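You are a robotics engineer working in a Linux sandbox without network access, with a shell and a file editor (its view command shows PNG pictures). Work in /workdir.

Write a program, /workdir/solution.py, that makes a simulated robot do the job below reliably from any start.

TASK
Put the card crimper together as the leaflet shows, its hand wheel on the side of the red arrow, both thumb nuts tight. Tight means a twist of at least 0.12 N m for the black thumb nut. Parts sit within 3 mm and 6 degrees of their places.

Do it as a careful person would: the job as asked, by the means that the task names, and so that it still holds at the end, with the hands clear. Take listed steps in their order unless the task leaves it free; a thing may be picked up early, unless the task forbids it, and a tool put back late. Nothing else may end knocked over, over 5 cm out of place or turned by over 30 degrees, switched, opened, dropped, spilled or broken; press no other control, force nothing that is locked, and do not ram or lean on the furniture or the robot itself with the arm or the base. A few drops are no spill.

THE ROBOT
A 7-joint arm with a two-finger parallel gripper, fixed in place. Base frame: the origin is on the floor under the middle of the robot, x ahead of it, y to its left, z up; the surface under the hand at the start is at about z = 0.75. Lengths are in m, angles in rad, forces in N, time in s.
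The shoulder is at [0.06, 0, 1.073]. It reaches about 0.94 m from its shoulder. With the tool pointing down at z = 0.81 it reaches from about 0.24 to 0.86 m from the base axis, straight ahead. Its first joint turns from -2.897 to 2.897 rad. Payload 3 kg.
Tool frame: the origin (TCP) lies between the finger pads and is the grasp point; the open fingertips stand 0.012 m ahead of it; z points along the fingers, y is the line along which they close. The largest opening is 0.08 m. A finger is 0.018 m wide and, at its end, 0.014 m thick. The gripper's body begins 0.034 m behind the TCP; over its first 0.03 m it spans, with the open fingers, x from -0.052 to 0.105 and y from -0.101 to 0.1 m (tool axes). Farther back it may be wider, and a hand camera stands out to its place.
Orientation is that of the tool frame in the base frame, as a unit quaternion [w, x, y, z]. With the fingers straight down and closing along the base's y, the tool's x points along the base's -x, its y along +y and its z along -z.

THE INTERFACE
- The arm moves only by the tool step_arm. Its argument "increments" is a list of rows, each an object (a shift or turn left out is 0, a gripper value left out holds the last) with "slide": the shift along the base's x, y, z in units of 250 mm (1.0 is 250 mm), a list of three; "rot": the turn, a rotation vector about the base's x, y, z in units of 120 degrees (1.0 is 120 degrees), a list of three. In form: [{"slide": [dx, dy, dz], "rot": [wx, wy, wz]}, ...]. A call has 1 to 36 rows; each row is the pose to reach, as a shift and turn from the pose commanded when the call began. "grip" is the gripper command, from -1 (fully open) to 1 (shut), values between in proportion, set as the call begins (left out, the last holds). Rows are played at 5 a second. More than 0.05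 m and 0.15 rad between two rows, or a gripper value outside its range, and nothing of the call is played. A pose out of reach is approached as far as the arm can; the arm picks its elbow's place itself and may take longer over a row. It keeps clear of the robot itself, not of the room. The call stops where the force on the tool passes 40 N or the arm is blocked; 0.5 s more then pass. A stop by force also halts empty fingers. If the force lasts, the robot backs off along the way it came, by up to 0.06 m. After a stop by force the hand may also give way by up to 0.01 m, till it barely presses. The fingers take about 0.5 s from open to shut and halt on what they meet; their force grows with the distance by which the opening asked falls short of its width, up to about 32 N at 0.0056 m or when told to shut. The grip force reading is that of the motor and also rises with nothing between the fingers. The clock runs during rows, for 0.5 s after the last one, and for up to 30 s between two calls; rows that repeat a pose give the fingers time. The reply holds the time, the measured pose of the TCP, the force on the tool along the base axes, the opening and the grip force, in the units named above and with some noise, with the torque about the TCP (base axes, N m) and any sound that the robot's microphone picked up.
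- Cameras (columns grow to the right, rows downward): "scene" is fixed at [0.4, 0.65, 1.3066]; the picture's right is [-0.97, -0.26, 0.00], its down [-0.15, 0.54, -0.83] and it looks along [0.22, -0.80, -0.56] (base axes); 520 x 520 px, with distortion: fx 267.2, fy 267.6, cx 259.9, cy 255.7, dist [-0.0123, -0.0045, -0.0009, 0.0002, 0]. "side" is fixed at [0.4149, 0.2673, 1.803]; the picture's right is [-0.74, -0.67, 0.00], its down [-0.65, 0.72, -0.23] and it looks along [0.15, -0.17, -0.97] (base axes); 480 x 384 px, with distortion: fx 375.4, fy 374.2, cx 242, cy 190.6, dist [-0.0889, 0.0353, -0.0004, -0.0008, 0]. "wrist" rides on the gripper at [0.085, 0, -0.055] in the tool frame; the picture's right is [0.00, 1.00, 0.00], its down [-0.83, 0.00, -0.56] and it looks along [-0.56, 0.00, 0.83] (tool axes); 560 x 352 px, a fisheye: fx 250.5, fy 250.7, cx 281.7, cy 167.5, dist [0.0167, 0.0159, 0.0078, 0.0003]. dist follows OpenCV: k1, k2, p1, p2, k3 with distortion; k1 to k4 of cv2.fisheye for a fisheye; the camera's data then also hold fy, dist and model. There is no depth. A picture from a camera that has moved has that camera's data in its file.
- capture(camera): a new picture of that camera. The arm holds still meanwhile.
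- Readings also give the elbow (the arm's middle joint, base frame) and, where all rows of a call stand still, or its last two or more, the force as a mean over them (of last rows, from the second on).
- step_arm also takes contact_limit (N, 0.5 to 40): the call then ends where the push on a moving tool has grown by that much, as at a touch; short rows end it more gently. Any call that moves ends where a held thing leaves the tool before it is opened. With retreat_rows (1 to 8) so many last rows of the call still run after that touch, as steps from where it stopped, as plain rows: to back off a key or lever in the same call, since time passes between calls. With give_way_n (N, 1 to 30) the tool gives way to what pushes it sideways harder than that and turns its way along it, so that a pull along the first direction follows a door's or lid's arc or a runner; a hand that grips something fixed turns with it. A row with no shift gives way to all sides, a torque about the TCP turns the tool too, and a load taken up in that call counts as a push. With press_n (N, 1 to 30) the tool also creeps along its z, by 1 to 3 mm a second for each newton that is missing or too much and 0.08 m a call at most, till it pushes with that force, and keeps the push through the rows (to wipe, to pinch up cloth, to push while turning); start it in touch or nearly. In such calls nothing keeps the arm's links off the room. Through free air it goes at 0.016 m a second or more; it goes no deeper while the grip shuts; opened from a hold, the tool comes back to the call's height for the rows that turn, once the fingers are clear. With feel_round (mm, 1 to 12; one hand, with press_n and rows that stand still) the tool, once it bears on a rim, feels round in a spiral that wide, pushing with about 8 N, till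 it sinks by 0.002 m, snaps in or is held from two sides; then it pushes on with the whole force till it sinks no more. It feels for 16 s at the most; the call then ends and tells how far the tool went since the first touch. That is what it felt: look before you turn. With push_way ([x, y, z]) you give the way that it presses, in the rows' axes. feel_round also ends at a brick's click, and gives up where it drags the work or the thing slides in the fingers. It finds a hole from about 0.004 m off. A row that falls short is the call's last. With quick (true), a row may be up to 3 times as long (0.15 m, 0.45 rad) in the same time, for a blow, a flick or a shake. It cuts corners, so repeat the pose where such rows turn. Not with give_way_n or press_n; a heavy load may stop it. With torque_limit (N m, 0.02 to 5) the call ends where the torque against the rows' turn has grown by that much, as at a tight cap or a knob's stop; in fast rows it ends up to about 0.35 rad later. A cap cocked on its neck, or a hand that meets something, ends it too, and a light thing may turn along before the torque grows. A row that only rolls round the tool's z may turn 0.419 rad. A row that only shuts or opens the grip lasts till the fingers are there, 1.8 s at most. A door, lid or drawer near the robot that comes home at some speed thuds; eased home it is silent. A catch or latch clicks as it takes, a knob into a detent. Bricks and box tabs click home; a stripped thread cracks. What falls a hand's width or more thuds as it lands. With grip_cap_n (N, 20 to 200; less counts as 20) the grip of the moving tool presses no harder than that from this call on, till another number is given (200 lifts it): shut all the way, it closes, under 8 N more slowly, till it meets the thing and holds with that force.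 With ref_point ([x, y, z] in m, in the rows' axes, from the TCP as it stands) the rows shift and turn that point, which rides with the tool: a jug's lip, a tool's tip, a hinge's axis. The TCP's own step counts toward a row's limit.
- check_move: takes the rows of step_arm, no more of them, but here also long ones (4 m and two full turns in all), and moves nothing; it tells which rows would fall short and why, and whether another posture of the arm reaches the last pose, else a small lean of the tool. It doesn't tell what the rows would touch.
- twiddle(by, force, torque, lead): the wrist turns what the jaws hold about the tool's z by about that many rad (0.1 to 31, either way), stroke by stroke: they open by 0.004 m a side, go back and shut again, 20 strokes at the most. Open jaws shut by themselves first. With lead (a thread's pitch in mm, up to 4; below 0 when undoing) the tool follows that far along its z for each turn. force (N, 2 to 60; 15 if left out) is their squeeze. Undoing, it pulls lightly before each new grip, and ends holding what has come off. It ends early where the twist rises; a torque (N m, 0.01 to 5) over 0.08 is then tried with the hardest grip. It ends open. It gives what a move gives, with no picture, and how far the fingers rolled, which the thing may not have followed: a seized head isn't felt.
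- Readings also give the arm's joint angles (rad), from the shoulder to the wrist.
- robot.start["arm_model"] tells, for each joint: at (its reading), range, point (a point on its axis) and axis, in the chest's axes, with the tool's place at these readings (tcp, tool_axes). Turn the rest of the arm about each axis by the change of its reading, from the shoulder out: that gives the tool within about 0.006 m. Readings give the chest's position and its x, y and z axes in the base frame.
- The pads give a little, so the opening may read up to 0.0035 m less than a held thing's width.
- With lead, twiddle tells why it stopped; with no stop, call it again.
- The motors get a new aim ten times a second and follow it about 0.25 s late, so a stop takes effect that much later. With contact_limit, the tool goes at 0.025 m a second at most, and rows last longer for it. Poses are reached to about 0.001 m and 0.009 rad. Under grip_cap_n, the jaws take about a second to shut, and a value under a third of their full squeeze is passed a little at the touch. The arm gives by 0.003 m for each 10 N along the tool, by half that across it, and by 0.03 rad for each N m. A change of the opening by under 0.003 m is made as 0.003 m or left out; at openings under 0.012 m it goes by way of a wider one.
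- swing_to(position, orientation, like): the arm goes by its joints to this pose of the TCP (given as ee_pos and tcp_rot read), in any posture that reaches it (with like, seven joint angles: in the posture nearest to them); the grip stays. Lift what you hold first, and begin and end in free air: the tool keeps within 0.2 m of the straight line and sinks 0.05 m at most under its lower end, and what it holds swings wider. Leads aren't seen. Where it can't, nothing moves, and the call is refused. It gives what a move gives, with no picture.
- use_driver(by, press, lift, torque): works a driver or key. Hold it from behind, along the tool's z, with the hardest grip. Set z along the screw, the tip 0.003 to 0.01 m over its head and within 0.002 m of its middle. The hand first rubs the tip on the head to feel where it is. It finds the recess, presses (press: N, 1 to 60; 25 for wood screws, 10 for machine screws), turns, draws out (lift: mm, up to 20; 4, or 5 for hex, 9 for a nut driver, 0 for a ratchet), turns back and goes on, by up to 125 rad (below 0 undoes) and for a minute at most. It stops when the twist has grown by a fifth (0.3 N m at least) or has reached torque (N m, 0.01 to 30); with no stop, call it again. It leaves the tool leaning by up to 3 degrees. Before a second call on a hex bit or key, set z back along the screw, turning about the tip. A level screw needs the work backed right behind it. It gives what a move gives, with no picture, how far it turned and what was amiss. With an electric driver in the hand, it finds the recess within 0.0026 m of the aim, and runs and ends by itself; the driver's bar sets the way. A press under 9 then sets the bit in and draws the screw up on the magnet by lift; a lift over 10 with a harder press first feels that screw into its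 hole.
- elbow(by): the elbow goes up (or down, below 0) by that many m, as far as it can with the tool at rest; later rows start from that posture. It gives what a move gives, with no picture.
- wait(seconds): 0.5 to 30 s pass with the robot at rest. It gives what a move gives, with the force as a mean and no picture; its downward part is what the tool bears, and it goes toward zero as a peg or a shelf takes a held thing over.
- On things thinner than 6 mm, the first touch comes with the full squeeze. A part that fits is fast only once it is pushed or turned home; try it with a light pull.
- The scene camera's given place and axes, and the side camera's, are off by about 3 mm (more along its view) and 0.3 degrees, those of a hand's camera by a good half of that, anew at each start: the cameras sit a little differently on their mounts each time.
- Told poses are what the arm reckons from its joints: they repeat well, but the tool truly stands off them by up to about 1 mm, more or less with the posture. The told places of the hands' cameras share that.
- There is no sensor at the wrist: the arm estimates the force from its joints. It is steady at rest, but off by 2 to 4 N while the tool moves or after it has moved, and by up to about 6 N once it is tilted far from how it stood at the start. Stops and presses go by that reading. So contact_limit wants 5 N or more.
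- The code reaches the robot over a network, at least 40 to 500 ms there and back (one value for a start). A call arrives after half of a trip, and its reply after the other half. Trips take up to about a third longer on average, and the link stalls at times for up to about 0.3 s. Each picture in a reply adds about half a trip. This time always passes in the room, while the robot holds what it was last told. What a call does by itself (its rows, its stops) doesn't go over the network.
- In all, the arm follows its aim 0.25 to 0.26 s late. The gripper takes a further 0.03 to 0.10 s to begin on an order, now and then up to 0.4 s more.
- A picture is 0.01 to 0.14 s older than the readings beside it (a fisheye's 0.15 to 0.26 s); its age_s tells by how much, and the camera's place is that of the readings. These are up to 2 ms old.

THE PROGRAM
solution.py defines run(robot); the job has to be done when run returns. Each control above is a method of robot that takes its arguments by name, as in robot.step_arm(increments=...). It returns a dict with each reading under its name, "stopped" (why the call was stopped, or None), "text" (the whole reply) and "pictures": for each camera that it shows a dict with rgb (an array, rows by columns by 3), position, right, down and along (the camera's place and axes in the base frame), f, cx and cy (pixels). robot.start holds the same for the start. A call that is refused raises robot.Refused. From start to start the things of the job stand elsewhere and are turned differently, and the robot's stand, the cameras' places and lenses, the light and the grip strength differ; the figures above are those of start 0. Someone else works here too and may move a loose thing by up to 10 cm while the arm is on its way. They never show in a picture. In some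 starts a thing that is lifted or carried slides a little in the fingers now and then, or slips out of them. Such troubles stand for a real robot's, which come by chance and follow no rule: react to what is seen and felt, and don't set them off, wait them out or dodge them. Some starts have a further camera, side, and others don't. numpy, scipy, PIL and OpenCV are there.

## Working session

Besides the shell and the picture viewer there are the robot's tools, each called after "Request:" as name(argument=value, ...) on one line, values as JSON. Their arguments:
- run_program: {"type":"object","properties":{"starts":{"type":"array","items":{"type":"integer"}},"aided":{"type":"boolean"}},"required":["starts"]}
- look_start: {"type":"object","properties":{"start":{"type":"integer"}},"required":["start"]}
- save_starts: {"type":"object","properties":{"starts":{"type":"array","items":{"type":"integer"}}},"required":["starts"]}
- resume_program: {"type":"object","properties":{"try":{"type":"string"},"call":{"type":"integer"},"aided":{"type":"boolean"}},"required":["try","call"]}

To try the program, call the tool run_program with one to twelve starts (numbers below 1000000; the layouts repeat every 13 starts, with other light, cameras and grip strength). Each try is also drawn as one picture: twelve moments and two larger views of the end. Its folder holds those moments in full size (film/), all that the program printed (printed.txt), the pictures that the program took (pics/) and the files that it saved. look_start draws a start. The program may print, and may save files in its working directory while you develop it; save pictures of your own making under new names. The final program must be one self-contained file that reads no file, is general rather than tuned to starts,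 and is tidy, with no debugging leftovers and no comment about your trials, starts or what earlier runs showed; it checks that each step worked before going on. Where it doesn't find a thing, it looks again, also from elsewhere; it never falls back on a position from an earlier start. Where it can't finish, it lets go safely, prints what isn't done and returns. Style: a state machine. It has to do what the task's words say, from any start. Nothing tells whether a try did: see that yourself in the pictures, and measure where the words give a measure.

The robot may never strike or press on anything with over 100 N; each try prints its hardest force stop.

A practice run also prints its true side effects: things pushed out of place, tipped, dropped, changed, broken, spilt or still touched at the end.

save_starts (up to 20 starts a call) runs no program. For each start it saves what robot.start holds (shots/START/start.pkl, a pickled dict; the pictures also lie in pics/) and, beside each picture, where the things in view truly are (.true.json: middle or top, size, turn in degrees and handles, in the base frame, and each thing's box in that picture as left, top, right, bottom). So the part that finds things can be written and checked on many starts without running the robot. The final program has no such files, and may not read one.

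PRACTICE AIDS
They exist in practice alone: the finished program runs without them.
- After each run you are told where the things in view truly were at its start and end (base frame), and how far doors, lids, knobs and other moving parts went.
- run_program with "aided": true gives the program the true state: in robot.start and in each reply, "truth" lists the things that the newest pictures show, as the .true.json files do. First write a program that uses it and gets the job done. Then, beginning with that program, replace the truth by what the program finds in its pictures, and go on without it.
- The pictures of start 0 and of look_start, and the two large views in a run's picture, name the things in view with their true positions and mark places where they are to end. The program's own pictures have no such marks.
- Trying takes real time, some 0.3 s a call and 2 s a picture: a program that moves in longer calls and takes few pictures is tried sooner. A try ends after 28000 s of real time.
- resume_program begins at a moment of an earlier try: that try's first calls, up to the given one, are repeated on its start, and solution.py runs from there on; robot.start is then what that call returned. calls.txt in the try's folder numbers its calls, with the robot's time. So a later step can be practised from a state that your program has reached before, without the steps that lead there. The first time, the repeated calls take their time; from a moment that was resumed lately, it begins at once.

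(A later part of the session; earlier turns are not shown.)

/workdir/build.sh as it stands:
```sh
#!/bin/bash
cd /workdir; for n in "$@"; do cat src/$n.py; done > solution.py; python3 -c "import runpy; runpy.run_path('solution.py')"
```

```bash
cd /workdir && ls && cat b.sh && wc -l src/*.py && cat src/m0_geom.py src/m1_parts.py
```

```text
b.sh
build.sh
data.py
dev.py
dv.py
fit2.py
fit3.py
fit4.py
fitdims.py
geo.py
lg.py
lib0.py
mont.py
o1.txt
o2.txt
pics
runs
shots
solution.py
src
start0
t1.py
t10.py
t11.py
t2.py
t3.py
t4.py
t5.py
t6.py
t7.py
t8.py
t9.py
v
#!/bin/bash
cd /workdir; ./build.sh m0_geom m1_parts m2_vision m2b_find m2c_world m3_arm m4_plan m5_job dev_run
   49 src/dev_collect.py
   16 src/dev_collect2.py
   23 src/dev_log.py
   44 src/dev_run.py
  216 src/m0_geom.py
  114 src/m1_parts.py
  229 src/m2_vision.py
  154 src/m2b_find.py
   83 src/m2c_world.py
  173 src/m3_arm.py
  210 src/m4_plan.py
  292 src/m5_job.py
 1603 total
import copy
import functools
import itertools

import cv2
import numpy as np
from scipy.spatial.transform import Rotation

# ----------------------------------------------------------------------------
# Poses and shapes
# ----------------------------------------------------------------------------

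X, Y, Z = np.eye(3)
MM = 0.001
DEG = np.pi / 180


def turn(vector):
    """The rotation matrix of a rotation vector."""
    return cv2.Rodrigues(np.asarray(vector, float))[0]


def turn_vector(matrix):
    return Rotation.from_matrix(matrix).as_rotvec()


def unit(v):
    return v / (np.linalg.norm(v, axis=-1, keepdims=True) + 1e-12)


def heading(v):
    return np.arctan2(v[1], v[0])


def spreads(*values):
    """Three lengths in mm and three angles in degrees, in m and rad."""
    return np.array(values) * np.repeat([MM, DEG], 3)


def angle_between(a, b):
    return np.arccos(np.clip(unit(a) @ unit(b), -1, 1))


def shortest_turn(a, b):
    """The smallest rotation that takes direction a to direction b."""
    return turn(unit(np.cross(a, b)) * angle_between(a, b))


class Pose:
    """A place p and an orientation R. Pose @ Pose chains, Pose @ points maps."""

    def __init__(self, p=(0, 0, 0), R=np.eye(3)):
        self.p, self.R = np.array(p, float), np.array(R, float)

    def __matmul__(self, other):
        if isinstance(other, Pose):
            return Pose(self.R @ other.p + self.p, self.R @ other.R)
        return np.asarray(other) @ self.R.T + self.p

    @property
    def inv(self):
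        return Pose(-self.p @ self.R, self.R.T)

    def shifted(self, shift):
        return Pose(self.p + shift, self.R)

    def twisted(self, twist):
        """Shifted by twist[:3] and turned about its own origin by twist[3:]."""
        return Pose(self.p + twist[:3], turn(twist[3:]) @ self.R)

    def twist_to(self, other):
        return np.r_[other.p - self.p, turn_vector(other.R @ self.R.T)]


class Solid:
    """A convex prism along one of the axes: a box, or a rod if it has a radius."""

    def __init__(self, lo, hi, stuff=None, bevel=0.0, rod_axis=None):
        self.mid, self.half = (hi + lo) / 2 * MM, np.abs(hi - lo) / 2 * MM
        self.stuff, self.bevel, self.rod_axis = stuff, bevel * MM, rod_axis
        if rod_axis is not None:
            self.axis, self.u, self.v = np.roll(np.eye(3), -rod_axis, axis=0)
            self.radius, self.reach = self.half @ self.u, self.half @ self.axis

    def distance(self, points):
        """Signed distance of points from the surface."""
        d = points - self.mid
        if self.rod_axis is None:
            q = np.abs(d) - self.half
        else:
            q = np.stack([np.abs(d @ self.axis) - self.reach,
                          np.hypot(d @ self.u, d @ self.v) - self.radius], -1)
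        return np.linalg.norm(np.maximum(q, 0), axis=-1) + np.minimum(q.max(-1), 0)

    def entry(self, eye, rays, grow=0.0):
        """How far along each unit ray from eye the solid begins (inf if it is missed)."""
        o = eye - self.mid
        rays = np.where(np.abs(rays) < 1e-9, 1e-9, rays)
        a, b = (-self.half - grow - o) / rays, (self.half + grow - o) / rays
        near, far = np.minimum(a, b).max(-1), np.maximum(a, b).min(-1)
        if self.rod_axis is not None:
            ou, ov, du, dv = o @ self.u, o @ self.v, rays @ self.u, rays @ self.v
            qa, qb = du * du + dv * dv, ou * du + ov * dv
            disc = qb * qb - qa * (ou * ou + ov * ov - (self.radius + grow) ** 2)
            root = np.sqrt(np.maximum(disc, 0))
            near = np.maximum(near, (-qb - root) / qa)
            far = np.where(disc > 0, np.minimum(far, (-qb + root) / qa), -1)
        return np.where((near < far) & (far > 0), near, np.inf)

    def ring(self, count):
        a = np.arange(count)[:, None] * 2 * np.pi / count
        return np.cos(a) * self.u + np.sin(a) * self.v

    def edges(self, spacing):
        """Rows of point, tangent and the two face normals along the sharp edges."""
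        rows = []
        if self.rod_axis is not None:
            for out in self.ring(max(12, int(round(2 * np.pi * self.radius / spacing)))):
                for side in (-1, 1):
                    point = self.mid + out * self.radius + side * self.reach * self.axis
                    rows.append((point, np.cross(self.axis, out), out, side * self.axis))
            return rows
        for k in range(3):
            along, u, v = np.roll(np.eye(3), -k, axis=0)
            for s in spread(self.half[k], spacing):
                for a, b in itertools.product((-1, 1), repeat=2):
                    rows.append((self.mid + s * along + (a * u + b * v) * self.half,
                                 along, a * u, b * v))
        return rows

    def flanks(self, eye, spacing):
        """Points and tangents on the two lines that bound a rod as seen from eye."""
        o = eye - self.mid
        o = o - (o @ self.axis) * self.axis
        c = self.radius / (np.linalg.norm(o) + 1e-9)
        if c >= 1:
            return np.zeros((0, 3)), np.zeros((0, 3))
        across = np.sqrt(1 - c * c) * np.cross(self.axis, unit(o))
        line = self.mid + spread(self.reach, spacing)[:, None] * self.axis
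        points = np.vstack([line + self.radius * (c * unit(o) + s * across) for s in (-1, 1)])
        return points, np.tile(self.axis, (len(points), 1))

    def skin(self, spacing):
        """Points all over the surface."""
        counts = np.maximum(2, np.ceil(2 * self.half / spacing).astype(int) + 1)
        grid = np.stack(np.meshgrid(*[np.linspace(-1, 1, n) for n in counts]), -1).reshape(-1, 3)
        grid = grid[np.abs(grid).max(1) > 0.999]
        if self.rod_axis is not None:
            a, b = grid @ self.u, grid @ self.v
            scale = np.maximum(np.abs(a), np.abs(b)) / (np.hypot(a, b) + 1e-9)
            grid = grid * np.where(self.axis > 0, 1, scale[:, None])
        return self.mid + grid * self.half


def spread(half, spacing):
    """Evenly spread places between -half and half that keep off the ends."""
    count = max(1, int(round(2 * half / spacing)))
    return ((np.arange(count) + 0.5) / count * 2 - 1) * half


def box(xs, ys, zs, stuff=None, bevel=0.0):
    """A box from its spans in mm."""
    return Solid(*np.array([xs, ys, zs], float).T, stuff, bevel)


def rod(axis, span, radius, stuff=None, bevel=0.0, at=(0, 0, 0)):
    """A cylinder along an axis (0 to 2), in mm."""
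    lo, hi = np.array(at, float) - radius, np.array(at, float) + radius
    lo[axis], hi[axis] = span
    return Solid(lo, hi, stuff, bevel, axis)


class Shape:
    """A rigid thing made of solids, with its bores given as rods."""

    def __init__(self, solids, spacing=3 * MM, bores=()):
        self.solids, self.spacing = solids, spacing
        self.skin = np.vstack([s.skin(2 * spacing) for s in solids])
        self.radius = np.linalg.norm(self.skin, axis=1).max()
        rows = [s.edges(spacing) for s in solids]
        bevels = np.concatenate([[s.bevel] * len(r) for s, r in zip(solids, rows)])
        rows = np.vstack(rows)
        point, n1, n2 = rows[:, 0], 0.3 * MM * rows[:, 2], 0.3 * MM * rows[:, 3]
        a, b, c = (self.distance(point + d) < 0 for d in (n1 - n2, n2 - n1, n1 + n2))
        ridge, groove = ~a & ~b & ~c, (a != b) & c
        self.edges, self.bevels = rows[ridge | groove], (bevels * ridge)[ridge | groove]
        self.rims = np.array([row for s in bores for row in s.edges(spacing / 2)]).reshape(-1, 4, 3)

    def distance(self, points):
        return np.min([s.distance(points) for s in self.solids], axis=0)

    def cast(self, eye, rays, grow=0.0):
        """The distance along each ray to the shape, and the index of the solid met (or -1)."""
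        entries = np.array([s.entry(eye, rays, grow) for s in self.solids])
        depth = entries.min(0)
        return depth, np.where(np.isfinite(depth), entries.argmin(0), -1)

    def outline(self, eye):
        """The lines that show from eye: points, tangents, how far the bevels
        move them, and which of them are the rims of bores."""
        points, tangents, n1, n2 = self.edges.transpose(1, 0, 2)
        sight = eye - points
        side = unit(np.cross(sight, tangents))
        side *= np.sign(np.sum(side * (n1 + n2), 1))[:, None]
        grazing = np.sum(sight * n1, 1) * np.sum(sight * n2, 1) < 0
        bulge = np.where(grazing[:, None], side, unit(n1 + n2))
        insets = (bulge - n1 - n2) * self.bevels[:, None]
        flanks = [s.flanks(eye, self.spacing) for s in self.solids if s.rod_axis is not None]
        rims = self.rims[np.sum(unit(eye - self.rims[:, 0]) * self.rims[:, 3], 1) > 0.3]
        points = np.vstack([points] + [p for p, _ in flanks] + [rims[:, 0]])
        tangents = np.vstack([tangents] + [t for _, t in flanks] + [rims[:, 1]])
        insets = np.vstack([insets, np.zeros((len(points) - len(insets), 3))])
        is_rim = np.arange(len(points)) >= len(points) - len(rims)
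        span = np.linalg.norm(points - eye, axis=1)
        shown = self.cast(eye, (points - eye) / span[:, None], -0.15 * MM)[0] > span
        return points[shown], tangents[shown], insets[shown], is_rim[shown]


# ----------------------------------------------------------------------------
# The things of the job and the hand (spans in mm, each in its own axes)
# ----------------------------------------------------------------------------

TABLE_Z = 0.75
SIDES = (1, -1)
STUD_TOP = 140.6 * MM


def stud_place(side):
    return np.array([70, 19, 0]) * side * MM


def make_frame():
    """The origin is under the middle of the base; the red arrow is at the +x end."""
    solids = [box((-110, 110), (-55, 55), (0, 14.5), "green", 2.0)]
    for s in SIDES:
        xs = (62 * s, 78 * s)
        solids += [box(xs, (6.5 * k, 29 * k), (14.5, 102), "green", 0.3) for k in SIDES]
        solids += [box(xs, (-6.5, 6.5), (14.5, 37.6), "green"),
                   rod(2, (102, STUD_TOP / MM), 3, "steel", 1.2, stud_place(s) / MM)]
    return Shape(solids, 4 * MM)


def make_roller(with_wheel):
    solids = [rod(0, (-61, 61), 17.85, "steel"), rod(0, (-83.8, -61), 5.85, "steel", 0.8),
              rod(0, (61, 90 if with_wheel else 83.8), 5.85, "steel", 0.8)]
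    return Shape(solids + [rod(0, (90, 104), 23.5, "red", 1.6)] * with_wheel)


FRAME = make_frame()
WHEEL_ROLLER, PLAIN_ROLLER = make_roller(True), make_roller(False)
BLOCK = Shape([box((-8.6, 8.6), (-6, 6), (-15, 15), "brass", 0.5)]
              + [box((8.6 * s, 11.6 * s), (-9.3, 9.3), (-1.8, 15), "brass", 0.5) for s in SIDES],
              1.5 * MM)
BRIDGE = Shape([box((-88, 88), (-28, 28), (-5, 4.7), "green", 0.4)], 3 * MM,
               [rod(2, (-5, 4.7), 3.25, at=stud_place(s) / MM) for s in SIDES])
NUT = Shape([rod(2, (-3.5, 8.5), 13.55, "black"), rod(2, (-8.5, -3.5), 8, "black")], 1.5 * MM,
            [rod(2, (-8.5, 8.5), 2.8)])
BOARD = Shape([box((-107.5, 107.5), (-80, 80), (0, 8), "wood")], 6 * MM)
POSTS = Shape([box((x - 4, x + 4), (y + y0, y + y1), (8, top), "wood") for x in (-82, 62) for y in (-42, 42)
               for y0, y1, top in ((-14, -7, 38), (-7, 7, 29), (7, 14, 38))])
BATTENS = Shape([box((x - 5, x + 5), (10, 70), (8, 16), "wood") for x in (-45, 45)])
LEAFLET = Shape([box((-225, 225), (0, 335), (-100, 0))], 20 * MM)
LEAFLET_SLOPE = 54 * DEG

CAMERA_MOUNT = Pose((0.085, 0, -0.055),
                    np.array([[0, 1, 0], [-0.8266, 0, -0.5629], [-0.5629, 0, 0.8266]]).T)
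HAND_BODY = [box((-23, 23), (-103, 103), (-50, -34)), box((-32, 32), (-104, 104), (-102, -46)),
             box((-52, -30), (-19, 19), (-82, -42)), box((30, 80), (-7, 7), (-95, -64)),
             box((72, 103), (-16, 16), (-87, -46)), box((100, 114), (-16, 16), (-82, -56)),
             box((-45, 45), (-95, 45), (-145, -100)), rod(2, (-260, -145), 48)]
HAND_BODY_SKIN = np.vstack([s.skin(6 * MM) for s in HAND_BODY[:6]]
                           + [s.skin(14 * MM) for s in HAND_BODY[6:]])
FINGER = [((-9, 9), (0, 14), (-7, 12)), ((-10.5, 10.5), (8, 20), (-18, -6)),
          ((-10.5, 10.5), (11, 26), (-34, -13))]


def fingers(gap):
    return [box(xs, (np.array(ys) + gap / 2 / MM) * s, zs) for xs, ys, zs in FINGER for s in SIDES]


@functools.lru_cache(maxsize=None)
def finger_skin(gap):
    return np.vstack([s.skin(3 * MM) for s in fingers(gap)])


class Thing:
    """Something on the table: its kind, its shape and where it was last seen."""

    def __init__(self, kind, shape, pose):
        self.kind, self.shape, self.pose = kind, shape, pose


class Relief:
    """A height map of things over the table, to test what a move from above would touch."""

    def __init__(self, things, clutter, centre, half, cell):
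        self.cell, self.corner = cell, np.array(centre[:2]) - half
        count = int(2 * half / cell)
        self.height = np.full((count, count), TABLE_Z, np.float32)
        self.widened = {}
        for point in clutter[np.argsort(clutter[:, 2])]:
            i, j = ((point[:2] - self.corner) / cell).astype(int).tolist()
            cv2.circle(self.height, (j, i), int(18 * MM / cell), float(point[2]), -1)
        for thing in things:
            for solid in thing.shape.solids:
                cells = self.cells(thing.pose @ solid.skin(1.0 if solid.rod_axis is None else solid.radius / 2))
                (i0, j0), (i1, j1) = np.maximum(cells.min(0) - 1, 0), np.minimum(cells.max(0) + 2, count)
                ij = np.stack(np.mgrid[i0:i1, j0:j1], -1)
                eye = thing.pose.p + 50 * Z
                rays = unit(np.dstack([self.corner + (ij + 0.5) * cell,
                                       np.full(ij.shape[:2], thing.pose.p[2])]) - eye)
                depth = solid.entry(thing.pose.inv @ eye, rays @ thing.pose.R, cell / 2)
                patch = self.height[i0:i1, j0:j1]
                np.maximum(patch, eye[2] + depth * rays[..., 2] - cell / 2, out=patch)

    def cells(self, points):
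        return np.clip((points[..., :2] - self.corner) / self.cell, 0, len(self.height) - 1).astype(int)

    def top(self, points, margin):
        """The greatest height within margin of each point."""
        reach = int(round(margin / self.cell))
        if reach not in self.widened:
            disc = cv2.getStructuringElement(cv2.MORPH_ELLIPSE, (2 * reach + 1,) * 2)
            self.widened[reach] = cv2.dilate(self.height, disc)
        ij = self.cells(points)
        return self.widened[reach][ij[..., 0], ij[..., 1]]

    def headroom(self, points, margin):
        """How far the points can sink before one comes within margin of anything."""
        return np.min(points[..., 2] - self.top(points, margin)) - margin
```

```bash
cd /workdir && cat src/m2_vision.py src/m2b_find.py
```

```text
# ----------------------------------------------------------------------------
# Seeing: pictures, and fitting shapes to them
# ----------------------------------------------------------------------------

def ramp(x, lo, hi):
    return np.clip((x - lo) / (hi - lo), 0, 1)


def sample(image, pixels):
    """The image at any array of (column, row) places; zero outside it."""
    flat = np.asarray(pixels, np.float32).reshape(-1, 2)
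    padded = np.vstack([flat, np.zeros((-len(flat) % 512 + 512, 2), np.float32)]).reshape(-1, 512, 2)
    values = cv2.remap(image, padded, None, cv2.INTER_LINEAR).reshape(-1, *image.shape[2:])
    return values[:len(flat)].reshape(np.shape(pixels)[:-1] + image.shape[2:])


class Camera:
    """The wrist camera: its fisheye lens, its mount on the tool and its colour cast."""

    def __init__(self, picture):
        self.focal = np.array([picture["f"], picture["fy"]])
        self.centre = np.array([picture["cx"], picture["cy"]])
        self.bend = np.r_[np.array(picture["dist"])[3::-1], 1]
        rows, columns = picture["rgb"].shape[:2]
        self.rays = self.ray(np.dstack(np.meshgrid(np.arange(columns), np.arange(rows))))
        self.mount, self.greys, self.masks = CAMERA_MOUNT, [], {}

    def pixel(self, points):
        r = np.hypot(points[..., 0], points[..., 1]) + 1e-12
        angle = np.arctan2(r, points[..., 2])
        scale = angle * np.polyval(self.bend, angle * angle) / r
        return points[..., :2] * scale[..., None] * self.focal + self.centre

    def ray(self, pixels):
        m = (pixels - self.centre) / self.focal
        angle = bent = np.linalg.norm(m, axis=-1, keepdims=True)
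        for _ in range(12):
            angle = bent / np.polyval(self.bend, angle * angle)
        return np.concatenate([unit(m) * np.sin(angle), np.cos(angle)], -1)

    def clear(self, gap):
        """1 where the picture shows the room, 0 on the hand and in the dark corners."""
        key = round(gap, 3)
        if key not in self.masks:
            rays = self.rays @ CAMERA_MOUNT.R.T
            solids = fingers(key) + HAND_BODY[:2]
            free = np.all([np.isinf(s.entry(CAMERA_MOUNT.p, rays, 1.2 * MM)) for s in solids], 0)
            free &= self.rays[..., 2] > np.cos(61 * DEG)
            self.masks[key] = cv2.erode(free.astype(np.float32), np.ones((3, 3)), borderValue=0)
        return self.masks[key]


class View:
    """One picture, with the tool's pose and the stuff that each pixel seems to show."""

    def __init__(self, camera, picture, tcp, gap):
        axes = np.array([picture["right"], picture["down"], picture["along"]]).T
        self.tool = Pose(tcp, Rotation.from_matrix(axes @ CAMERA_MOUNT.R.T).as_matrix())
        self.camera, self.clear = camera, camera.clear(gap)
        self.rgb = cv2.GaussianBlur(picture["rgb"].astype(np.float32), (0, 0), 0.7)
        shown = self.rgb[self.clear > 0][::7]
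        grey = shown[(shown.min(1) > 0.75 * shown.max(1)) & (shown[:, 1] > 80)]
        if len(grey):
            camera.greys.append(np.median(grey, 0))

    @property
    def eye(self):
        return self.tool @ self.camera.mount

    def in_hand(self):
        """The same view in the tool's axes."""
        view = copy.copy(self)
        view.tool = Pose()
        return view

    def hide(self, shape, pose):
        """Leaves out the pixels that a held part covers."""
        rays = self.camera.rays[::2, ::2] @ (pose.R.T @ self.eye.R).T
        free = np.isinf(shape.cast(pose.inv @ self.eye.p, rays, 0.5 * MM)[0]).astype(np.float32)
        self.clear = self.clear * cv2.erode(cv2.resize(free, self.clear.shape[::-1]), np.ones((3, 3)))

    def pixel(self, points):
        return self.camera.pixel(self.eye.inv @ points)

    def rays(self, pixels):
        return self.camera.ray(pixels) @ self.eye.R.T

    def tone(self):
        """The picture with its dark parts lifted and its colours stressed, to show edges."""
        lifted = 16 * np.sqrt(self.rgb + 4)
        return lifted + 1.5 * (lifted - lifted.mean(2, keepdims=True))

    def stuff(self):
        """For each stuff, how much each pixel looks like it (0 to 1)."""
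        red, light, blue = np.log((self.rgb + 4) / (np.median(self.camera.greys, 0) + 4)).transpose(2, 0, 1)
        warm, yellow = red - light, light - blue
        plain = 1 - ramp(np.hypot(warm, 0.8 * yellow), 0.14, 0.26)
        smooth = cv2.GaussianBlur(light, (0, 0), 0.7)
        slope = np.hypot(*np.gradient(smooth))
        busy = cv2.GaussianBlur(np.minimum(slope, 0.06) * plain, (0, 0), 1.5) - np.median(slope)
        maps = {"green": ramp(-warm, 0.06, 0.2) * ramp(yellow + 0.12 * warm, -0.01, 0.04),
                "red": ramp(warm - 0.6 * yellow, 0.25, 0.55),
                "brass": ramp(yellow, 0.48, 0.68) * ramp(warm, 0.03, 0.13),
                "wood": ramp(yellow, 0.14, 0.24) * ramp(warm, 0.07, 0.15) * ramp(-yellow, -0.68, -0.48),
                "black": ramp(-light, 0.55, 0.85) * (1 - ramp(np.hypot(warm, yellow), 0.22, 0.34)),
                "steel": ramp(busy, 0.004, 0.025) * plain * ramp(light, -1.1, -0.8)}
        return {name: (m * self.clear).astype(np.float32) for name, m in maps.items()}

    def shows(self, points, others):
        """Which points are in the picture and not behind the hand or the other things."""
        shown = sample(self.clear, self.pixel(points)) > 0.99
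        sight = points - self.eye.p
        span = np.linalg.norm(sight, axis=1)
        for other in others:
            offset = other.pose.p - self.eye.p
            if np.linalg.norm(np.cross(sight, offset), axis=1).min(initial=1) < other.shape.radius * span.max(initial=0):
                depth = other.shape.cast(other.pose.inv @ self.eye.p, unit(sight) @ other.pose.R)[0]
                shown &= depth > span - 1.5 * MM
        return shown

    def outline(self, shape, pose, others):
        """The shape's lines that show: points in its axes, their pixels, the normals
        there, and the share of its near side that they make up."""
        eye = pose.inv @ self.eye.p
        points, tangents, insets, _ = shape.outline(eye)
        keep = np.abs(np.sum(unit(points - eye) * tangents, 1)) < 0.97
        facing = keep.sum()
        keep &= self.shows(pose @ points, others)
        points, tangents = (points + insets)[keep], tangents[keep]
        pixels = self.pixel(pose @ points)
        along = unit(self.pixel(pose @ (points + 0.1 * MM * tangents)) - pixels)
        return points, pixels, along[:, ::-1] * [1, -1], len(points) / max(facing, 1)

    def edges(self, pixels, normals, reach):
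        """How far along each normal the likeliest edge lies, and how clear it is (0 to 1)."""
        steps = np.arange(-reach - 1.5, reach + 1.51, 0.5)
        line = pixels[:, None] + steps[:, None] * normals[:, None]
        along = (normals[:, ::-1] * [1, -1])[:, None]
        profile = sum(sample(self.tone, line + k * along) for k in (-1, 0, 1)) / 3
        slope = np.linalg.norm(profile[:, 2:] - profile[:, :-2], axis=2)
        before, here, after = slope[:, :-2], slope[:, 1:-1], slope[:, 2:]
        peaks = here * ((here >= before) & (here > after)) * (sample(self.clear, line[:, 2:-2]) > 0.99)
        best = np.argmax(np.sqrt(peaks) * np.exp(-0.5 * (steps[2:-2] / reach) ** 2), 1)
        a, b, c, peak = (m[np.arange(len(best)), best] for m in (before, here, after, peaks))
        return steps[2:-2][best] + 0.25 * np.clip((a - c) / (a - 2 * b + c - 1e-9), -2, 2), ramp(peak, 2, 9)

    def motion(self, points):
        """How each point's pixel moves as the point does: an array of 2 by 3 matrices."""
        base = self.pixel(points)
        return np.stack([self.pixel(points + 0.1 * MM * axis) - base for axis in (X, Y, Z)], -1) / (0.1 * MM)

    def agreement(self, shape, pose, shifts, blur, others):
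        """How well the picture agrees with the shape at the pose moved by each shift,
        and the share of its outline that shows."""
        points, pixels, normals, share = self.outline(shape, pose, others)
        if len(points) < 12:
            return np.zeros(len(shifts)), 0.0
        few = slice(None, None, 1 + len(points) // 200)
        points, pixels, normals = points[few], pixels[few], normals[few]
        motion = self.motion(pose @ points)
        gap = np.maximum(1.3, blur * np.linalg.norm(motion[:, 0], axis=1))[:, None] * normals
        moved = (shifts @ motion.reshape(-1, 3).T).reshape(len(shifts), -1, 2) + pixels
        names = np.array([s.stuff for s in shape.solids] + ["none"])
        sides = [names[shape.cast(pose.inv @ self.eye.p, self.rays(pixels + k * gap) @ pose.R)[1]] for k in (1, -1)]
        contrast = np.linalg.norm(sample(self.tone, moved + gap) - sample(self.tone, moved - gap), axis=2)
        evidence = np.zeros(moved.shape[:2], np.float32)
        for k, here, there in ((1, *sides), (-1, *sides[::-1])):
            for name in set(here) - {"none"}:
                own = np.flatnonzero(here == name)
                inside = sample(self.stuff[name], moved[:, own] + k * gap[own])
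                outside = sample(self.stuff[name], moved[:, own] - (3 if name == "steel" else 1) * k * gap[own])
                edge = contrast[:, own] / (contrast[:, own] + 10)
                rim = there[own] != name
                evidence[:, own] += np.where(rim, inside * (1 - outside + edge), inside * (0.25 + edge)) / 2
        return evidence.mean(1), share


def agreement(shape, pose, views, others, shifts=np.zeros((1, 3)), blur=0.0):
    """The mean agreement of the views (0 to about 1); what is hidden counts a little against it."""
    scores, shares = zip(*[view.agreement(shape, pose, shifts, blur, others) for view in views])
    return np.array(shares) @ np.array(scores) / (0.8 * sum(shares) + 0.2 * len(views))


def fit(shape, pose, views, others, doubt, reaches=(5, 3, 2, 1.5), camera=None, prior=None):
    """Moves the pose till the shape's lines lie on the edges in the views.

    doubt is how far the pose may be from the prior: six spreads, of shift and of turn.
    With a camera given, its mount is corrected as well.
    Returns the pose and the share of the lines that found an edge.
    """
    prior = prior or pose
    trust = 1 / np.array(doubt) ** 2
    found = 0.0
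    for reach in reaches:
        sightings = []
        for view in views:
            points, pixels, normals, _ = view.outline(shape, pose, others)
            offsets, clarity = view.edges(pixels, normals, reach)
            sightings.append((view, points, pixels + offsets[:, None] * normals, normals, clarity))
        clarity = np.concatenate([s[-1] for s in sightings])
        if len(clarity) < 12:
            return pose, 0.0
        for _ in range(3):
            slopes, misses = [], []
            for view, points, edges, normals, _ in sightings:
                points = pose @ points
                pull = np.einsum("ni,nij->nj", normals, view.motion(points))
                mount = -np.hstack([pull @ view.tool.R, np.cross(points - view.eye.p, pull) @ view.tool.R])
                slopes.append(np.hstack([pull, np.cross(points - pose.p, pull), mount * (camera is not None)]))
                misses.append(np.sum((edges - view.pixel(points)) * normals, 1))
            slopes, misses = np.vstack(slopes), np.concatenate(misses)
            weights = clarity / (1 + (misses / (0.1 + 0.25 * reach)) ** 2)
            A, b = slopes.T @ (slopes * weights[:, None]), slopes.T @ (misses * weights)
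            A[:6, :6] += np.diag(trust)
            b[:6] += trust * pose.twist_to(prior)
            firmness = 1 / np.repeat([2 * MM, 0.5 * DEG], 3) ** 2
            A[6:, 6:] += np.diag(firmness)
            if camera:
                b[6:] += firmness * camera.mount.twist_to(CAMERA_MOUNT)
            step = np.linalg.solve(A, b)
            pose = pose.twisted(step[:6])
            if camera:
                camera.mount = camera.mount.twisted(step[6:])
        found = np.mean(clarity * (np.abs(misses) < 0.9))
    return pose, found


# ----------------------------------------------------------------------------
# Finding things
# ----------------------------------------------------------------------------

class Kind:
    """What to look for. Each rest is a way to lie: a turn, the height of the origin
    over what bears it, and after how many degrees of yaw it looks the same again."""

    def __init__(self, name, count, shape, stuff, rests, floors, width, doubt, sure=0.6):
        self.name, self.count, self.shape, self.stuff = name, count, shape, stuff
        self.floors, self.width = np.array(floors) * MM, width * MM
        self.sure, self.doubt = sure, doubt
        stride = 10 if shape.radius > 0.05 else 20
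        self.rests = [Pose(Z * (TABLE_Z + height * MM), turn(yaw * DEG * Z) @ turn(np.array(tilt) * DEG))
                      for tilt, height, period in rests for yaw in range(0, period, stride)]
        self.height = np.mean([rest.p[2] for rest in self.rests]) + self.floors.mean()


LEVEL = (0, 0, 0)
ON_TABLE, LOOSE = spreads(20, 20, 0.3, 0.1, 0.1, 10), spreads(10, 10, 10, 10, 10, 10)
FRAME_KIND = Kind("frame", 1, FRAME, "green", [(LEVEL, 0, 180)], [0], 110, ON_TABLE)
BOARD_KIND = Kind("board", 2, BOARD, "wood", [(LEVEL, 0, 180)], [0], 150, ON_TABLE, 0.42)
WHEEL_KIND = Kind("hand wheel roller", 1, WHEEL_ROLLER, "red", [(LEVEL, 18, 360)], [2, 10, 18], 30, LOOSE)
PLAIN_KIND = Kind("plain roller", 1, PLAIN_ROLLER, "steel", [(LEVEL, 18, 180)], [0, 8, 17], 50, LOOSE)
BRIDGE_KIND = Kind("bridge", 1, BRIDGE, "green", [(LEVEL, 5, 180)], [0, 8, 16], 56, LOOSE, 0.66)
BLOCK_KIND = Kind("brass block", 2, BLOCK, "brass",
                  [(LEVEL, 15, 180), ((180, 0, 0), 15, 180), ((90, 0, 0), 9.4, 360), ((0, 90, 0), 11.6, 360)],
                  [0, 4, 8], 20, LOOSE, 0.45)
NUT_KIND = Kind("thumb nut", 2, NUT, "black",
                [(LEVEL, 8.5, 1), ((180, 0, 0), 8.5, 1), ((42, 0, 0), 11.6, 360), ((90, 0, 0), 13.4, 360)],
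                [0, 4, 8], 22, LOOSE)


def spots(kind, views, others, height, hub):
    """Yields the places at a height where the views agree on most of the kind's stuff;
    those near the hub come first."""
    cell = 5 * MM
    xy = np.stack(np.mgrid[-0.4:1.15:cell, -1.05:1.05:cell], -1)
    places = np.dstack([xy, np.full(xy.shape[:2], height)])
    total, weight = np.zeros((2,) + xy.shape[:2], np.float32)
    screens = [other for other in others if other.shape is LEAFLET]
    for view in views:
        span = np.linalg.norm(places - view.eye.p, axis=2)
        near = span < 0.75
        closeness = view.shows(places[near], screens) / span[near] ** 2
        total[near] += closeness * sample(view.stuff[kind.stuff], view.pixel(places[near]))
        weight[near] += closeness
    share = total / (weight + 1.0) * (np.linalg.norm(xy, axis=2) > 0.25)
    for other in others:
        if other.kind is not BOARD_KIND or kind is BOARD_KIND:
            near = np.linalg.norm(places - other.pose.p, axis=2) < other.shape.radius + 0.02
            share[near] *= other.shape.distance(other.pose.inv @ places[near]) > 1 * MM
    centre, around = (cv2.GaussianBlur(share, (0, 0), k * kind.width / cell) for k in (0.3, 0.9))
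    share = centre - 0.8 * around
    if hub is not None:
        share *= 1 - ramp(np.linalg.norm(places - hub, axis=2), 0.45, 0.85)
    while share.max() > 0.06:
        place = places[np.unravel_index(share.argmax(), share.shape)]
        share[np.linalg.norm(places - place, axis=2) < 0.8 * kind.width] = 0
        yield place


def best_views(views, place, count):
    """The views that show the place largest."""
    around = place + 0.02 * np.array([X, -X, Y, -Y, Z])
    worth = np.array([sample(v.clear, v.pixel(around)).mean() / np.linalg.norm(place - v.eye.p) for v in views])
    return [views[k] for k in np.argsort(-worth)[:count] if worth[k] > 0]


def lattice(step, count, heights):
    return np.array(list(itertools.product(*[np.arange(-count, count + 1) * step] * 2, heights)))


def best_try(shape, poses, shifts, blur, views, others):
    """For each pose, its best agreement over the shifts and the pose so shifted; the best first."""
    tries = []
    for pose in poses:
        scores = agreement(shape, pose, views, others, shifts, blur) * vacant(shape, pose, shifts, others)
        tries.append((scores.max(), pose.shifted(shifts[scores.argmax()])))
    return sorted(tries, key=lambda t: -t[0])


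def vacant(shape, pose, shifts, others):
    """Whether the shape's core keeps out of the other things, for each shift."""
    core = pose @ (shape.solids[0].mid + np.outer((-0.8, 0, 0.8), shape.solids[0].half * X))
    free = np.ones(len(shifts), bool)
    for other in others:
        if np.linalg.norm(other.pose.p - pose.p) < other.shape.radius + shape.radius + 0.05:
            free &= other.shape.distance(other.pose.inv @ (core + shifts[:, None])).min(1) > 1 * MM
    return free


def merit(shape, pose, views, others, found):
    """From 0 to 1: how sure it is that the shape stands at the pose."""
    return np.sqrt(found * agreement(shape, pose, views, others)[0])


def locate(kind, views, others, place, span, by_wheel=False):
    """The pose near the place that agrees best with the views, and its merit."""
    shape, step, large = kind.shape, span / 4, bool(kind.shape.radius > 0.05)
    poses = [rest.shifted(place * [1, 1, 0] - by_wheel * rest.R @ shape.solids[-1].mid) for rest in kind.rests]
    results = []
    for _, pose in best_try(shape, poses, lattice(step, 4, kind.floors), step / 2, views[:3], others)[:3 if large else 8]:
        for fine in (1 / 2, 1 / 4) * large:
            nods = (-1, 0, 1) if len(kind.floors) > 1 else (0,)
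            turns = [pose.twisted(np.r_[0, 0, 0, (a * Z + b * pose.R[:, 1]) * fine * 7 * DEG])
                     for a in (-1, 0, 1) for b in nods]
            shifts = lattice(fine * step, 2, np.array(nods) * fine * 8 * MM)
            pose = best_try(shape, turns, shifts, fine * step / 2, views, others)[0][1]
        pose, found = fit(shape, pose, views, others, kind.doubt, (5, 4, 3, 2, 1.5)[2 * large:])
        results.append((pose, merit(shape, pose, views, others, found) * vacant(shape, pose, np.zeros((1, 3)), others)[0]))
    return max(results, key=lambda r: r[1])


def relief_points(first, second):
    """Points above the table, from the parallax between two views a few cm apart."""
    a, b = (np.clip(view.rgb.mean(2), 0, 255).astype(np.uint8) for view in (first, second))
    mask = cv2.erode(first.clear.astype(np.uint8), np.ones((15, 15)), borderValue=0)
    corners = cv2.goodFeaturesToTrack(a, 900, 0.004, 4, mask=mask)
    if corners is None:
        return np.zeros((0, 3))
    u = first.rays(corners[:, 0])
    guess = second.pixel(first.eye.p + u * np.clip((TABLE_Z + 0.04 - first.eye.p[2]) / u[:, 2:], 0.2, 0.6))
    guess = guess.astype(np.float32).reshape(corners.shape)
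    tracked, ok, error = cv2.calcOpticalFlowPyrLK(a, b, corners, guess, winSize=(11, 11), maxLevel=2,
                                                  flags=cv2.OPTFLOW_USE_INITIAL_FLOW)
    v = second.rays(tracked[:, 0])
    across = np.cross(u, v)
    depth = np.sum(np.cross(second.eye.p - first.eye.p, v) * across, 1) / (np.sum(across ** 2, 1) + 1e-12)
    points = first.eye.p + u * depth[:, None]
    good = (ok[:, 0] > 0) & (error[:, 0] < 10) & (depth > 0.1) & (depth < 0.8)
    good &= np.linalg.norm(second.pixel(points) - tracked[:, 0], axis=1) < 0.6
    good &= sample(cv2.erode(second.clear, np.ones((11, 11))), tracked[:, 0]) > 0.99
    return points[good & (points[:, 2] > TABLE_Z + 0.015) & (points[:, 2] < TABLE_Z + 0.3)]


def find_leaflet(points):
    """The pose of the leaning sheet that most of the points lie on, from the middle of its foot."""
    best = np.zeros((0, 3))
    for yaw in np.arange(0, 360, 0.5) * DEG:
        R = turn(yaw * Z) @ turn(LEAFLET_SLOPE * X)
        depths = points @ R[:, 2]
        order = np.argsort(depths)
        counts = np.searchsorted(depths[order], depths[order] + 10 * MM) - np.arange(len(points))
        if counts.max(initial=0) > len(best):
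            best, axes = points[order[counts.argmax():][:counts.max()]], R
    if len(best) < 40:
        return None
    sheet = best[np.linalg.norm(best - np.median(best, 0), axis=1) < 0.33]
    foot = sheet.mean(0) + axes[:, 1] * (TABLE_Z - sheet[:, 2].mean()) / axes[2, 1]
    ends = np.percentile((sheet - foot) @ axes[:, 0], (1, 99))
    return Pose(foot + axes[:, 0] * ends.mean(), axes)
```

```bash
cd /workdir && cat src/m2c_world.py src/m3_arm.py
```

```text
# ----------------------------------------------------------------------------
# What is known of the table
# ----------------------------------------------------------------------------

HALF_TURN = Pose(R=turn(np.pi * Z))


class World:
    """The frame with the parts in it, the loose parts, and what else stands about."""

    def __init__(self):
        self.frame, self.leaflet = None, None
        self.boards, self.fittings, self.mounted, self.loose = [], [], [], []
        self.clutter, self.mirages = np.zeros((0, 3)), []

    def things(self, without=None):
        things = [self.frame, self.leaflet] + self.boards + self.fittings + self.mounted + self.loose
        return [thing for thing in things if thing is not None and thing is not without]

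    def relief(self, centre=None, without=None):
        """A fine relief about a centre, or a coarse one of the whole table."""
        area = ((0.3, 0), 1.1, 4 * MM) if centre is None else (centre, 0.3, 1 * MM)
        return Relief(self.things(without), self.clutter, *area)

    def move_frame(self, pose):
        for thing in self.mounted:
            thing.pose = pose @ self.frame.pose.inv @ thing.pose
        self.frame.pose = pose

    def gather(self, kind, views, count):
        """Up to count things of a kind, from the likeliest spots in the views."""
        found, doubtful = [], []
        hub = self.frame and self.frame.pose.p
        for place in itertools.islice(spots(kind, views, self.things(), kind.height, hub), count and count + 5):
            others = self.things() + found
            if any(other.shape.distance(other.pose.inv @ place) < 0 for other in found):
                continue
            pose, merit = locate(kind, best_views(views, place, 4), others, place,
                                 0.012 + 0.25 * kind.width, kind is WHEEL_KIND)
            thing = Thing(kind, kind.shape, pose)
            if any(k is kind and np.linalg.norm(p - pose.p) < 0.02 for k, p in self.mirages):
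                continue
            print('   ', kind.name, round(merit, 2), pose.p)
            if merit > kind.sure:
                found.append(thing)
            elif merit > 0.3:
                doubtful.append((merit, thing))
            if len(found) == count:
                break
        for _, thing in sorted(doubtful, key=lambda d: -d[0]):
            if len(found) < count and vacant(kind.shape, thing.pose, np.zeros((1, 3)), found)[0]:
                found.append(thing)
        return found

    def take_stock(self, views, pairs):
        """Finds anew all that stands round the frame; pairs are views a few cm apart."""
        points = np.vstack([relief_points(*pair) for pair in pairs])
        if self.leaflet is None and (pose := find_leaflet(points)):
            self.leaflet = Thing(None, LEAFLET, pose)
        self.boards, self.fittings, self.loose = [], [], []
        self.boards = self.gather(BOARD_KIND, views, 2)
        for kind in (BRIDGE_KIND, WHEEL_KIND, PLAIN_KIND, BLOCK_KIND, NUT_KIND):
            self.loose += self.gather(kind, views, kind.count - sum(t.kind is kind for t in self.mounted))
        self.find_fittings(views)
        for thing in self.things():
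            points = points[thing.shape.distance(thing.pose.inv @ points) > 0.035]
        company = np.sum(np.linalg.norm(points[:, None] - points[None], axis=2) < 0.02, 1)
        self.clutter = points[company > 4]

    def find_fittings(self, views):
        """Puts the cradle's posts and the bridge's battens on the boards that carry them."""
        for shape in (POSTS, BATTENS):
            ways = []
            for board, way in itertools.product(self.boards, (Pose(), HALF_TURN)):
                pose = board.pose @ way
                covered = any(np.linalg.norm(pose @ (0, 0.04, 0.021) - t.pose.p) < 0.015 for t in self.loose)
                edges = fit(shape, pose, best_views(views, pose.p, 4), self.loose, [1 * MM] * 6, (2, 1.5))[1]
                ways.append((edges + (covered and shape is BATTENS), pose))
            print('   fittings', np.round([w[0] for w in ways], 2))
            if ways:
                self.fittings.append(Thing(None, shape, max(ways, key=lambda way: way[0])[1]))


# ----------------------------------------------------------------------------
# The arm
# ----------------------------------------------------------------------------

DOWN = np.diag([-1.0, 1.0, -1.0])
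WIDE_OPEN = 80 * MM


class Trouble(Exception):
    """A step did not go as planned."""


def tool_axes(yaw, pitch=0.0):
    """Fingers down, the camera looking toward yaw; a positive pitch raises the camera."""
    return turn(yaw * Z) @ turn(pitch * Y) @ DOWN


class Kinematics:
    """The arm's joints, for many postures at once."""

    def __init__(self, start):
        model = start["arm_model"]
        chest = Pose(start["chest position"], np.array(start["chest axes"]).T)
        self.zero, self.range = np.array(model["at"]), np.array(model["range"])
        self.points, self.axes = chest @ model["point"], np.array(model["axis"]) @ chest.R.T
        self.tool = chest @ Pose(model["tcp"], np.array(model["tool_axes"]).T)
        self.shoulder = self.points[0]

    def forward(self, q):
        """The tool's places and orientations, and each joint's point and axis."""
        R, p = np.tile(np.eye(3), (len(q), 1, 1)), np.zeros((len(q), 3))
        points, axes = [], []
        for k, (point, axis) in enumerate(zip(self.points, self.axes)):
            points.append(R @ point + p)
            axes.append(R @ axis)
            R = R @ Rotation.from_rotvec(np.outer(q[:, k] - self.zero[k], unit(axis))).as_matrix()
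            p = points[-1] - R @ point
        return R @ self.tool.p + p, R @ self.tool.R, np.stack(points, 1), np.stack(axes, 1)

    def solve(self, poses):
        """Elbow-up postures for tool poses, and the strain of each (inf if out of reach)."""
        p, R = np.array([t.p for t in poses]), np.array([t.R for t in poses])
        bearing = np.arctan2(p[:, 1] - self.shoulder[1], p[:, 0] - self.shoulder[0])
        yaw = np.arctan2(R[:, 1, 0] + R[:, 0, 1], R[:, 0, 0] - R[:, 1, 1]) + np.pi
        lo, hi = self.range.T
        middle = (lo[6] + hi[6]) / 2
        q = np.tile([0, 0.4, 0, 1.9, 0, 1.0, 0], (len(p), 1))
        q[:, 0], q[:, 6] = bearing, (bearing - yaw - middle + np.pi) % (2 * np.pi) - np.pi + middle
        free = [0, 1, 3, 4, 5, 6]
        for _ in range(30):
            at, axes_at, points, axes = self.forward(q)
            spin = Rotation.from_matrix(R @ axes_at.transpose(0, 2, 1)).as_rotvec()
            miss = np.hstack([p - at, 0.2 * spin])
            J = np.concatenate([np.cross(axes, at[:, None] - points), 0.2 * axes], 2)[:, free]
            step = np.linalg.solve(J @ J.transpose(0, 2, 1) + 2e-4 * np.eye(6), J @ miss[..., None])
            q[:, free] += np.clip(step[..., 0], -0.4, 0.4)
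            q = np.clip(q, lo + 0.1, hi - 0.1)
            q[:, 3] = np.maximum(q[:, 3], 0.62)
        slack = np.minimum(q - lo, hi - q)
        strain = (np.sum(np.maximum(0.6 - slack, 0) ** 2, 1) * 6 + 0.3 * q[:, 4] ** 2
                  + 4 * np.maximum(1.1 - q[:, 3], 0) ** 2)
        return q, np.where(np.linalg.norm(miss, axis=1) < 1.5 * MM, strain, np.inf)

    def skin(self, q):
        """Points on the underside of the forearm and the wrist."""
        points = self.forward(q[None])[2][0]
        line = np.vstack([np.linspace(points[3], points[4], 16), np.linspace(points[4], points[6], 5)])
        around = unit(np.array([d for d in itertools.product((-1, 0, 1), (-1, 0, 1), (-1, 0)) if any(d)]))
        return (line[:, None] + 0.065 * around).reshape(-1, 3)


class Arm:
    """Moves by measured poses, and keeps the newest readings."""

    def __init__(self, robot):
        self.robot, self.reading = robot, robot.start
        self.kinematics = Kinematics(robot.start)

    @property
    def pose(self):
        w, x, y, z = self.reading["tcp_rot"]
        return Pose(self.reading["ee_pos"], Rotation.from_quat([x, y, z, w]).as_matrix())

    @property
    def gap(self):
        return self.reading["finger_gap"]

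    @property
    def joints(self):
        return np.array(self.reading["joint angles"])

    @property
    def force(self):
        return np.array(self.reading["wrist_force"])

    def call(self, control, **arguments):
        """Runs a control and returns why it stopped, if it did."""
        self.reading = getattr(self.robot, control)(**arguments)
        return self.reading["stopped"]

    def play(self, poses, **options):
        """Plays poses as rows, each taken as a shift and turn from the measured pose."""
        start = self.pose
        twists = [start.twist_to(pose) for pose in poses]
        rows = [{"slide": (t[:3] / 0.25).tolist(), "rot": (t[3:] / (120 * DEG)).tolist()} for t in twists]
        return self.call("step_arm", increments=rows, **options)

    def line(self, target, stride=0.02, **options):
        """A straight move in rows of at most stride."""
        start = self.pose
        twist = start.twist_to(target)
        count = np.ceil(max(np.linalg.norm(twist[:3]) / stride, np.linalg.norm(twist[3:]) / 0.1, 1))
        shares = np.linspace(0, 1, int(min(count, 36)) + 1)[1:]
        return self.play([start.twisted(twist * s) for s in shares], **options)

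    def follow(self, path, pace=1.0):
        """Follows a dense path with a soft start and end; a stop is a Trouble."""
        steps = [a.twist_to(b) for a, b in zip(path, path[1:])]
        effort = [max(np.linalg.norm(t[:3]) / 0.045, np.linalg.norm(t[3:]) / 0.13) / pace for t in steps]
        marks = np.r_[0, np.cumsum(effort)]
        ramp = np.arange(1, int(np.ceil(marks[-1])) + 4)
        speed = np.minimum(np.minimum(ramp, ramp[::-1]) / 3, 1)
        rows = []
        for mark in np.cumsum(speed) / speed.sum() * marks[-1]:
            k = min(np.searchsorted(marks, mark, "right"), len(steps)) - 1
            rows.append(path[k].twisted(steps[k] * (mark - marks[k]) / (effort[k] + 1e-9)))
        while rows:
            turned = [np.linalg.norm(self.pose.twist_to(row)[3:]) > 2.8 for row in rows[:36]]
            count = turned.index(True) if any(turned) else len(turned)
            stopped = self.play(rows[:count])
            if stopped:
                raise Trouble(stopped)
            rows = rows[count:]
            if rows and np.linalg.norm(self.pose.twist_to(rows[0]) * [20, 20, 20, 7, 7, 7]) > 1:
                return self.follow([self.pose] + rows, pace)

    def grip(self, gap, **options):
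        """Opens or shuts the fingers to gap with the tool at rest."""
        return self.play([self.pose] * 3, grip=float(np.clip(1 - 2 * gap / WIDE_OPEN, -1, 1)), **options)

    def route(self, target, relief, load=None):
        """A path to target that rises only as far as it must to pass over everything."""
        start = self.pose
        (goal,), (strain,) = self.kinematics.solve([target])
        if not np.isfinite(strain):
            raise Trouble("the pose is out of reach")
        swing = np.abs(goal - self.joints).max()
        shares = np.linspace(0, 1, 3 + int(max(swing / 0.08, np.linalg.norm(target.p - start.p) / 0.012)))
        (begin,), _ = self.kinematics.solve([start])
        if abs(begin[6] - self.joints[6]) > 2.5:
            begin = self.joints
        turns = self.kinematics.forward(begin + shares[:, None] * (goal - begin))[1]
        misses = turn_vector(start.R @ turns[0].T), turn_vector(target.R @ turns[-1].T)
        turns = [turn((1 - s) * misses[0] + s * misses[1]) @ R for s, R in zip(shares, turns)]
        hub = self.kinematics.shoulder
        ends = np.array([[heading(t.p - hub), np.hypot(*(t.p - hub)[:2]), t.p[2]] for t in (start, target)])
        bearing, radius, height = (ends[0] + shares[:, None] * (ends[1] - ends[0])).T
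        places = np.c_[hub[0] + radius * np.cos(bearing), hub[1] + radius * np.sin(bearing), height]
        skin = np.vstack([HAND_BODY_SKIN, finger_skin(round(self.gap, 3))] + ([] if load is None else [load]))
        needed = np.array([p[2] - relief.headroom(Pose(p, R) @ skin, 14 * MM) for p, R in zip(places, turns)])
        top = int(np.argmax(needed))
        needed = np.r_[np.maximum.accumulate(needed[:top]), np.maximum.accumulate(needed[top:][::-1])[::-1]]
        travel = np.linalg.norm(np.diff(places[:, :2], axis=0), axis=1).sum() * shares
        ramps = np.max(needed[None] - np.maximum(np.abs(travel[:, None] - travel[None]) - 0.015, 0), axis=1)
        places[:, 2] = np.maximum(height, ramps)
        return [start] + [Pose(p, R) for p, R in zip(places, turns)] + [target]

    def tidy_elbow(self):
        """Brings a drifted elbow back up, where it leaves the arm most reach."""
        if abs(self.joints[2]) > 0.5:
            self.call("elbow", by=0.3)
```

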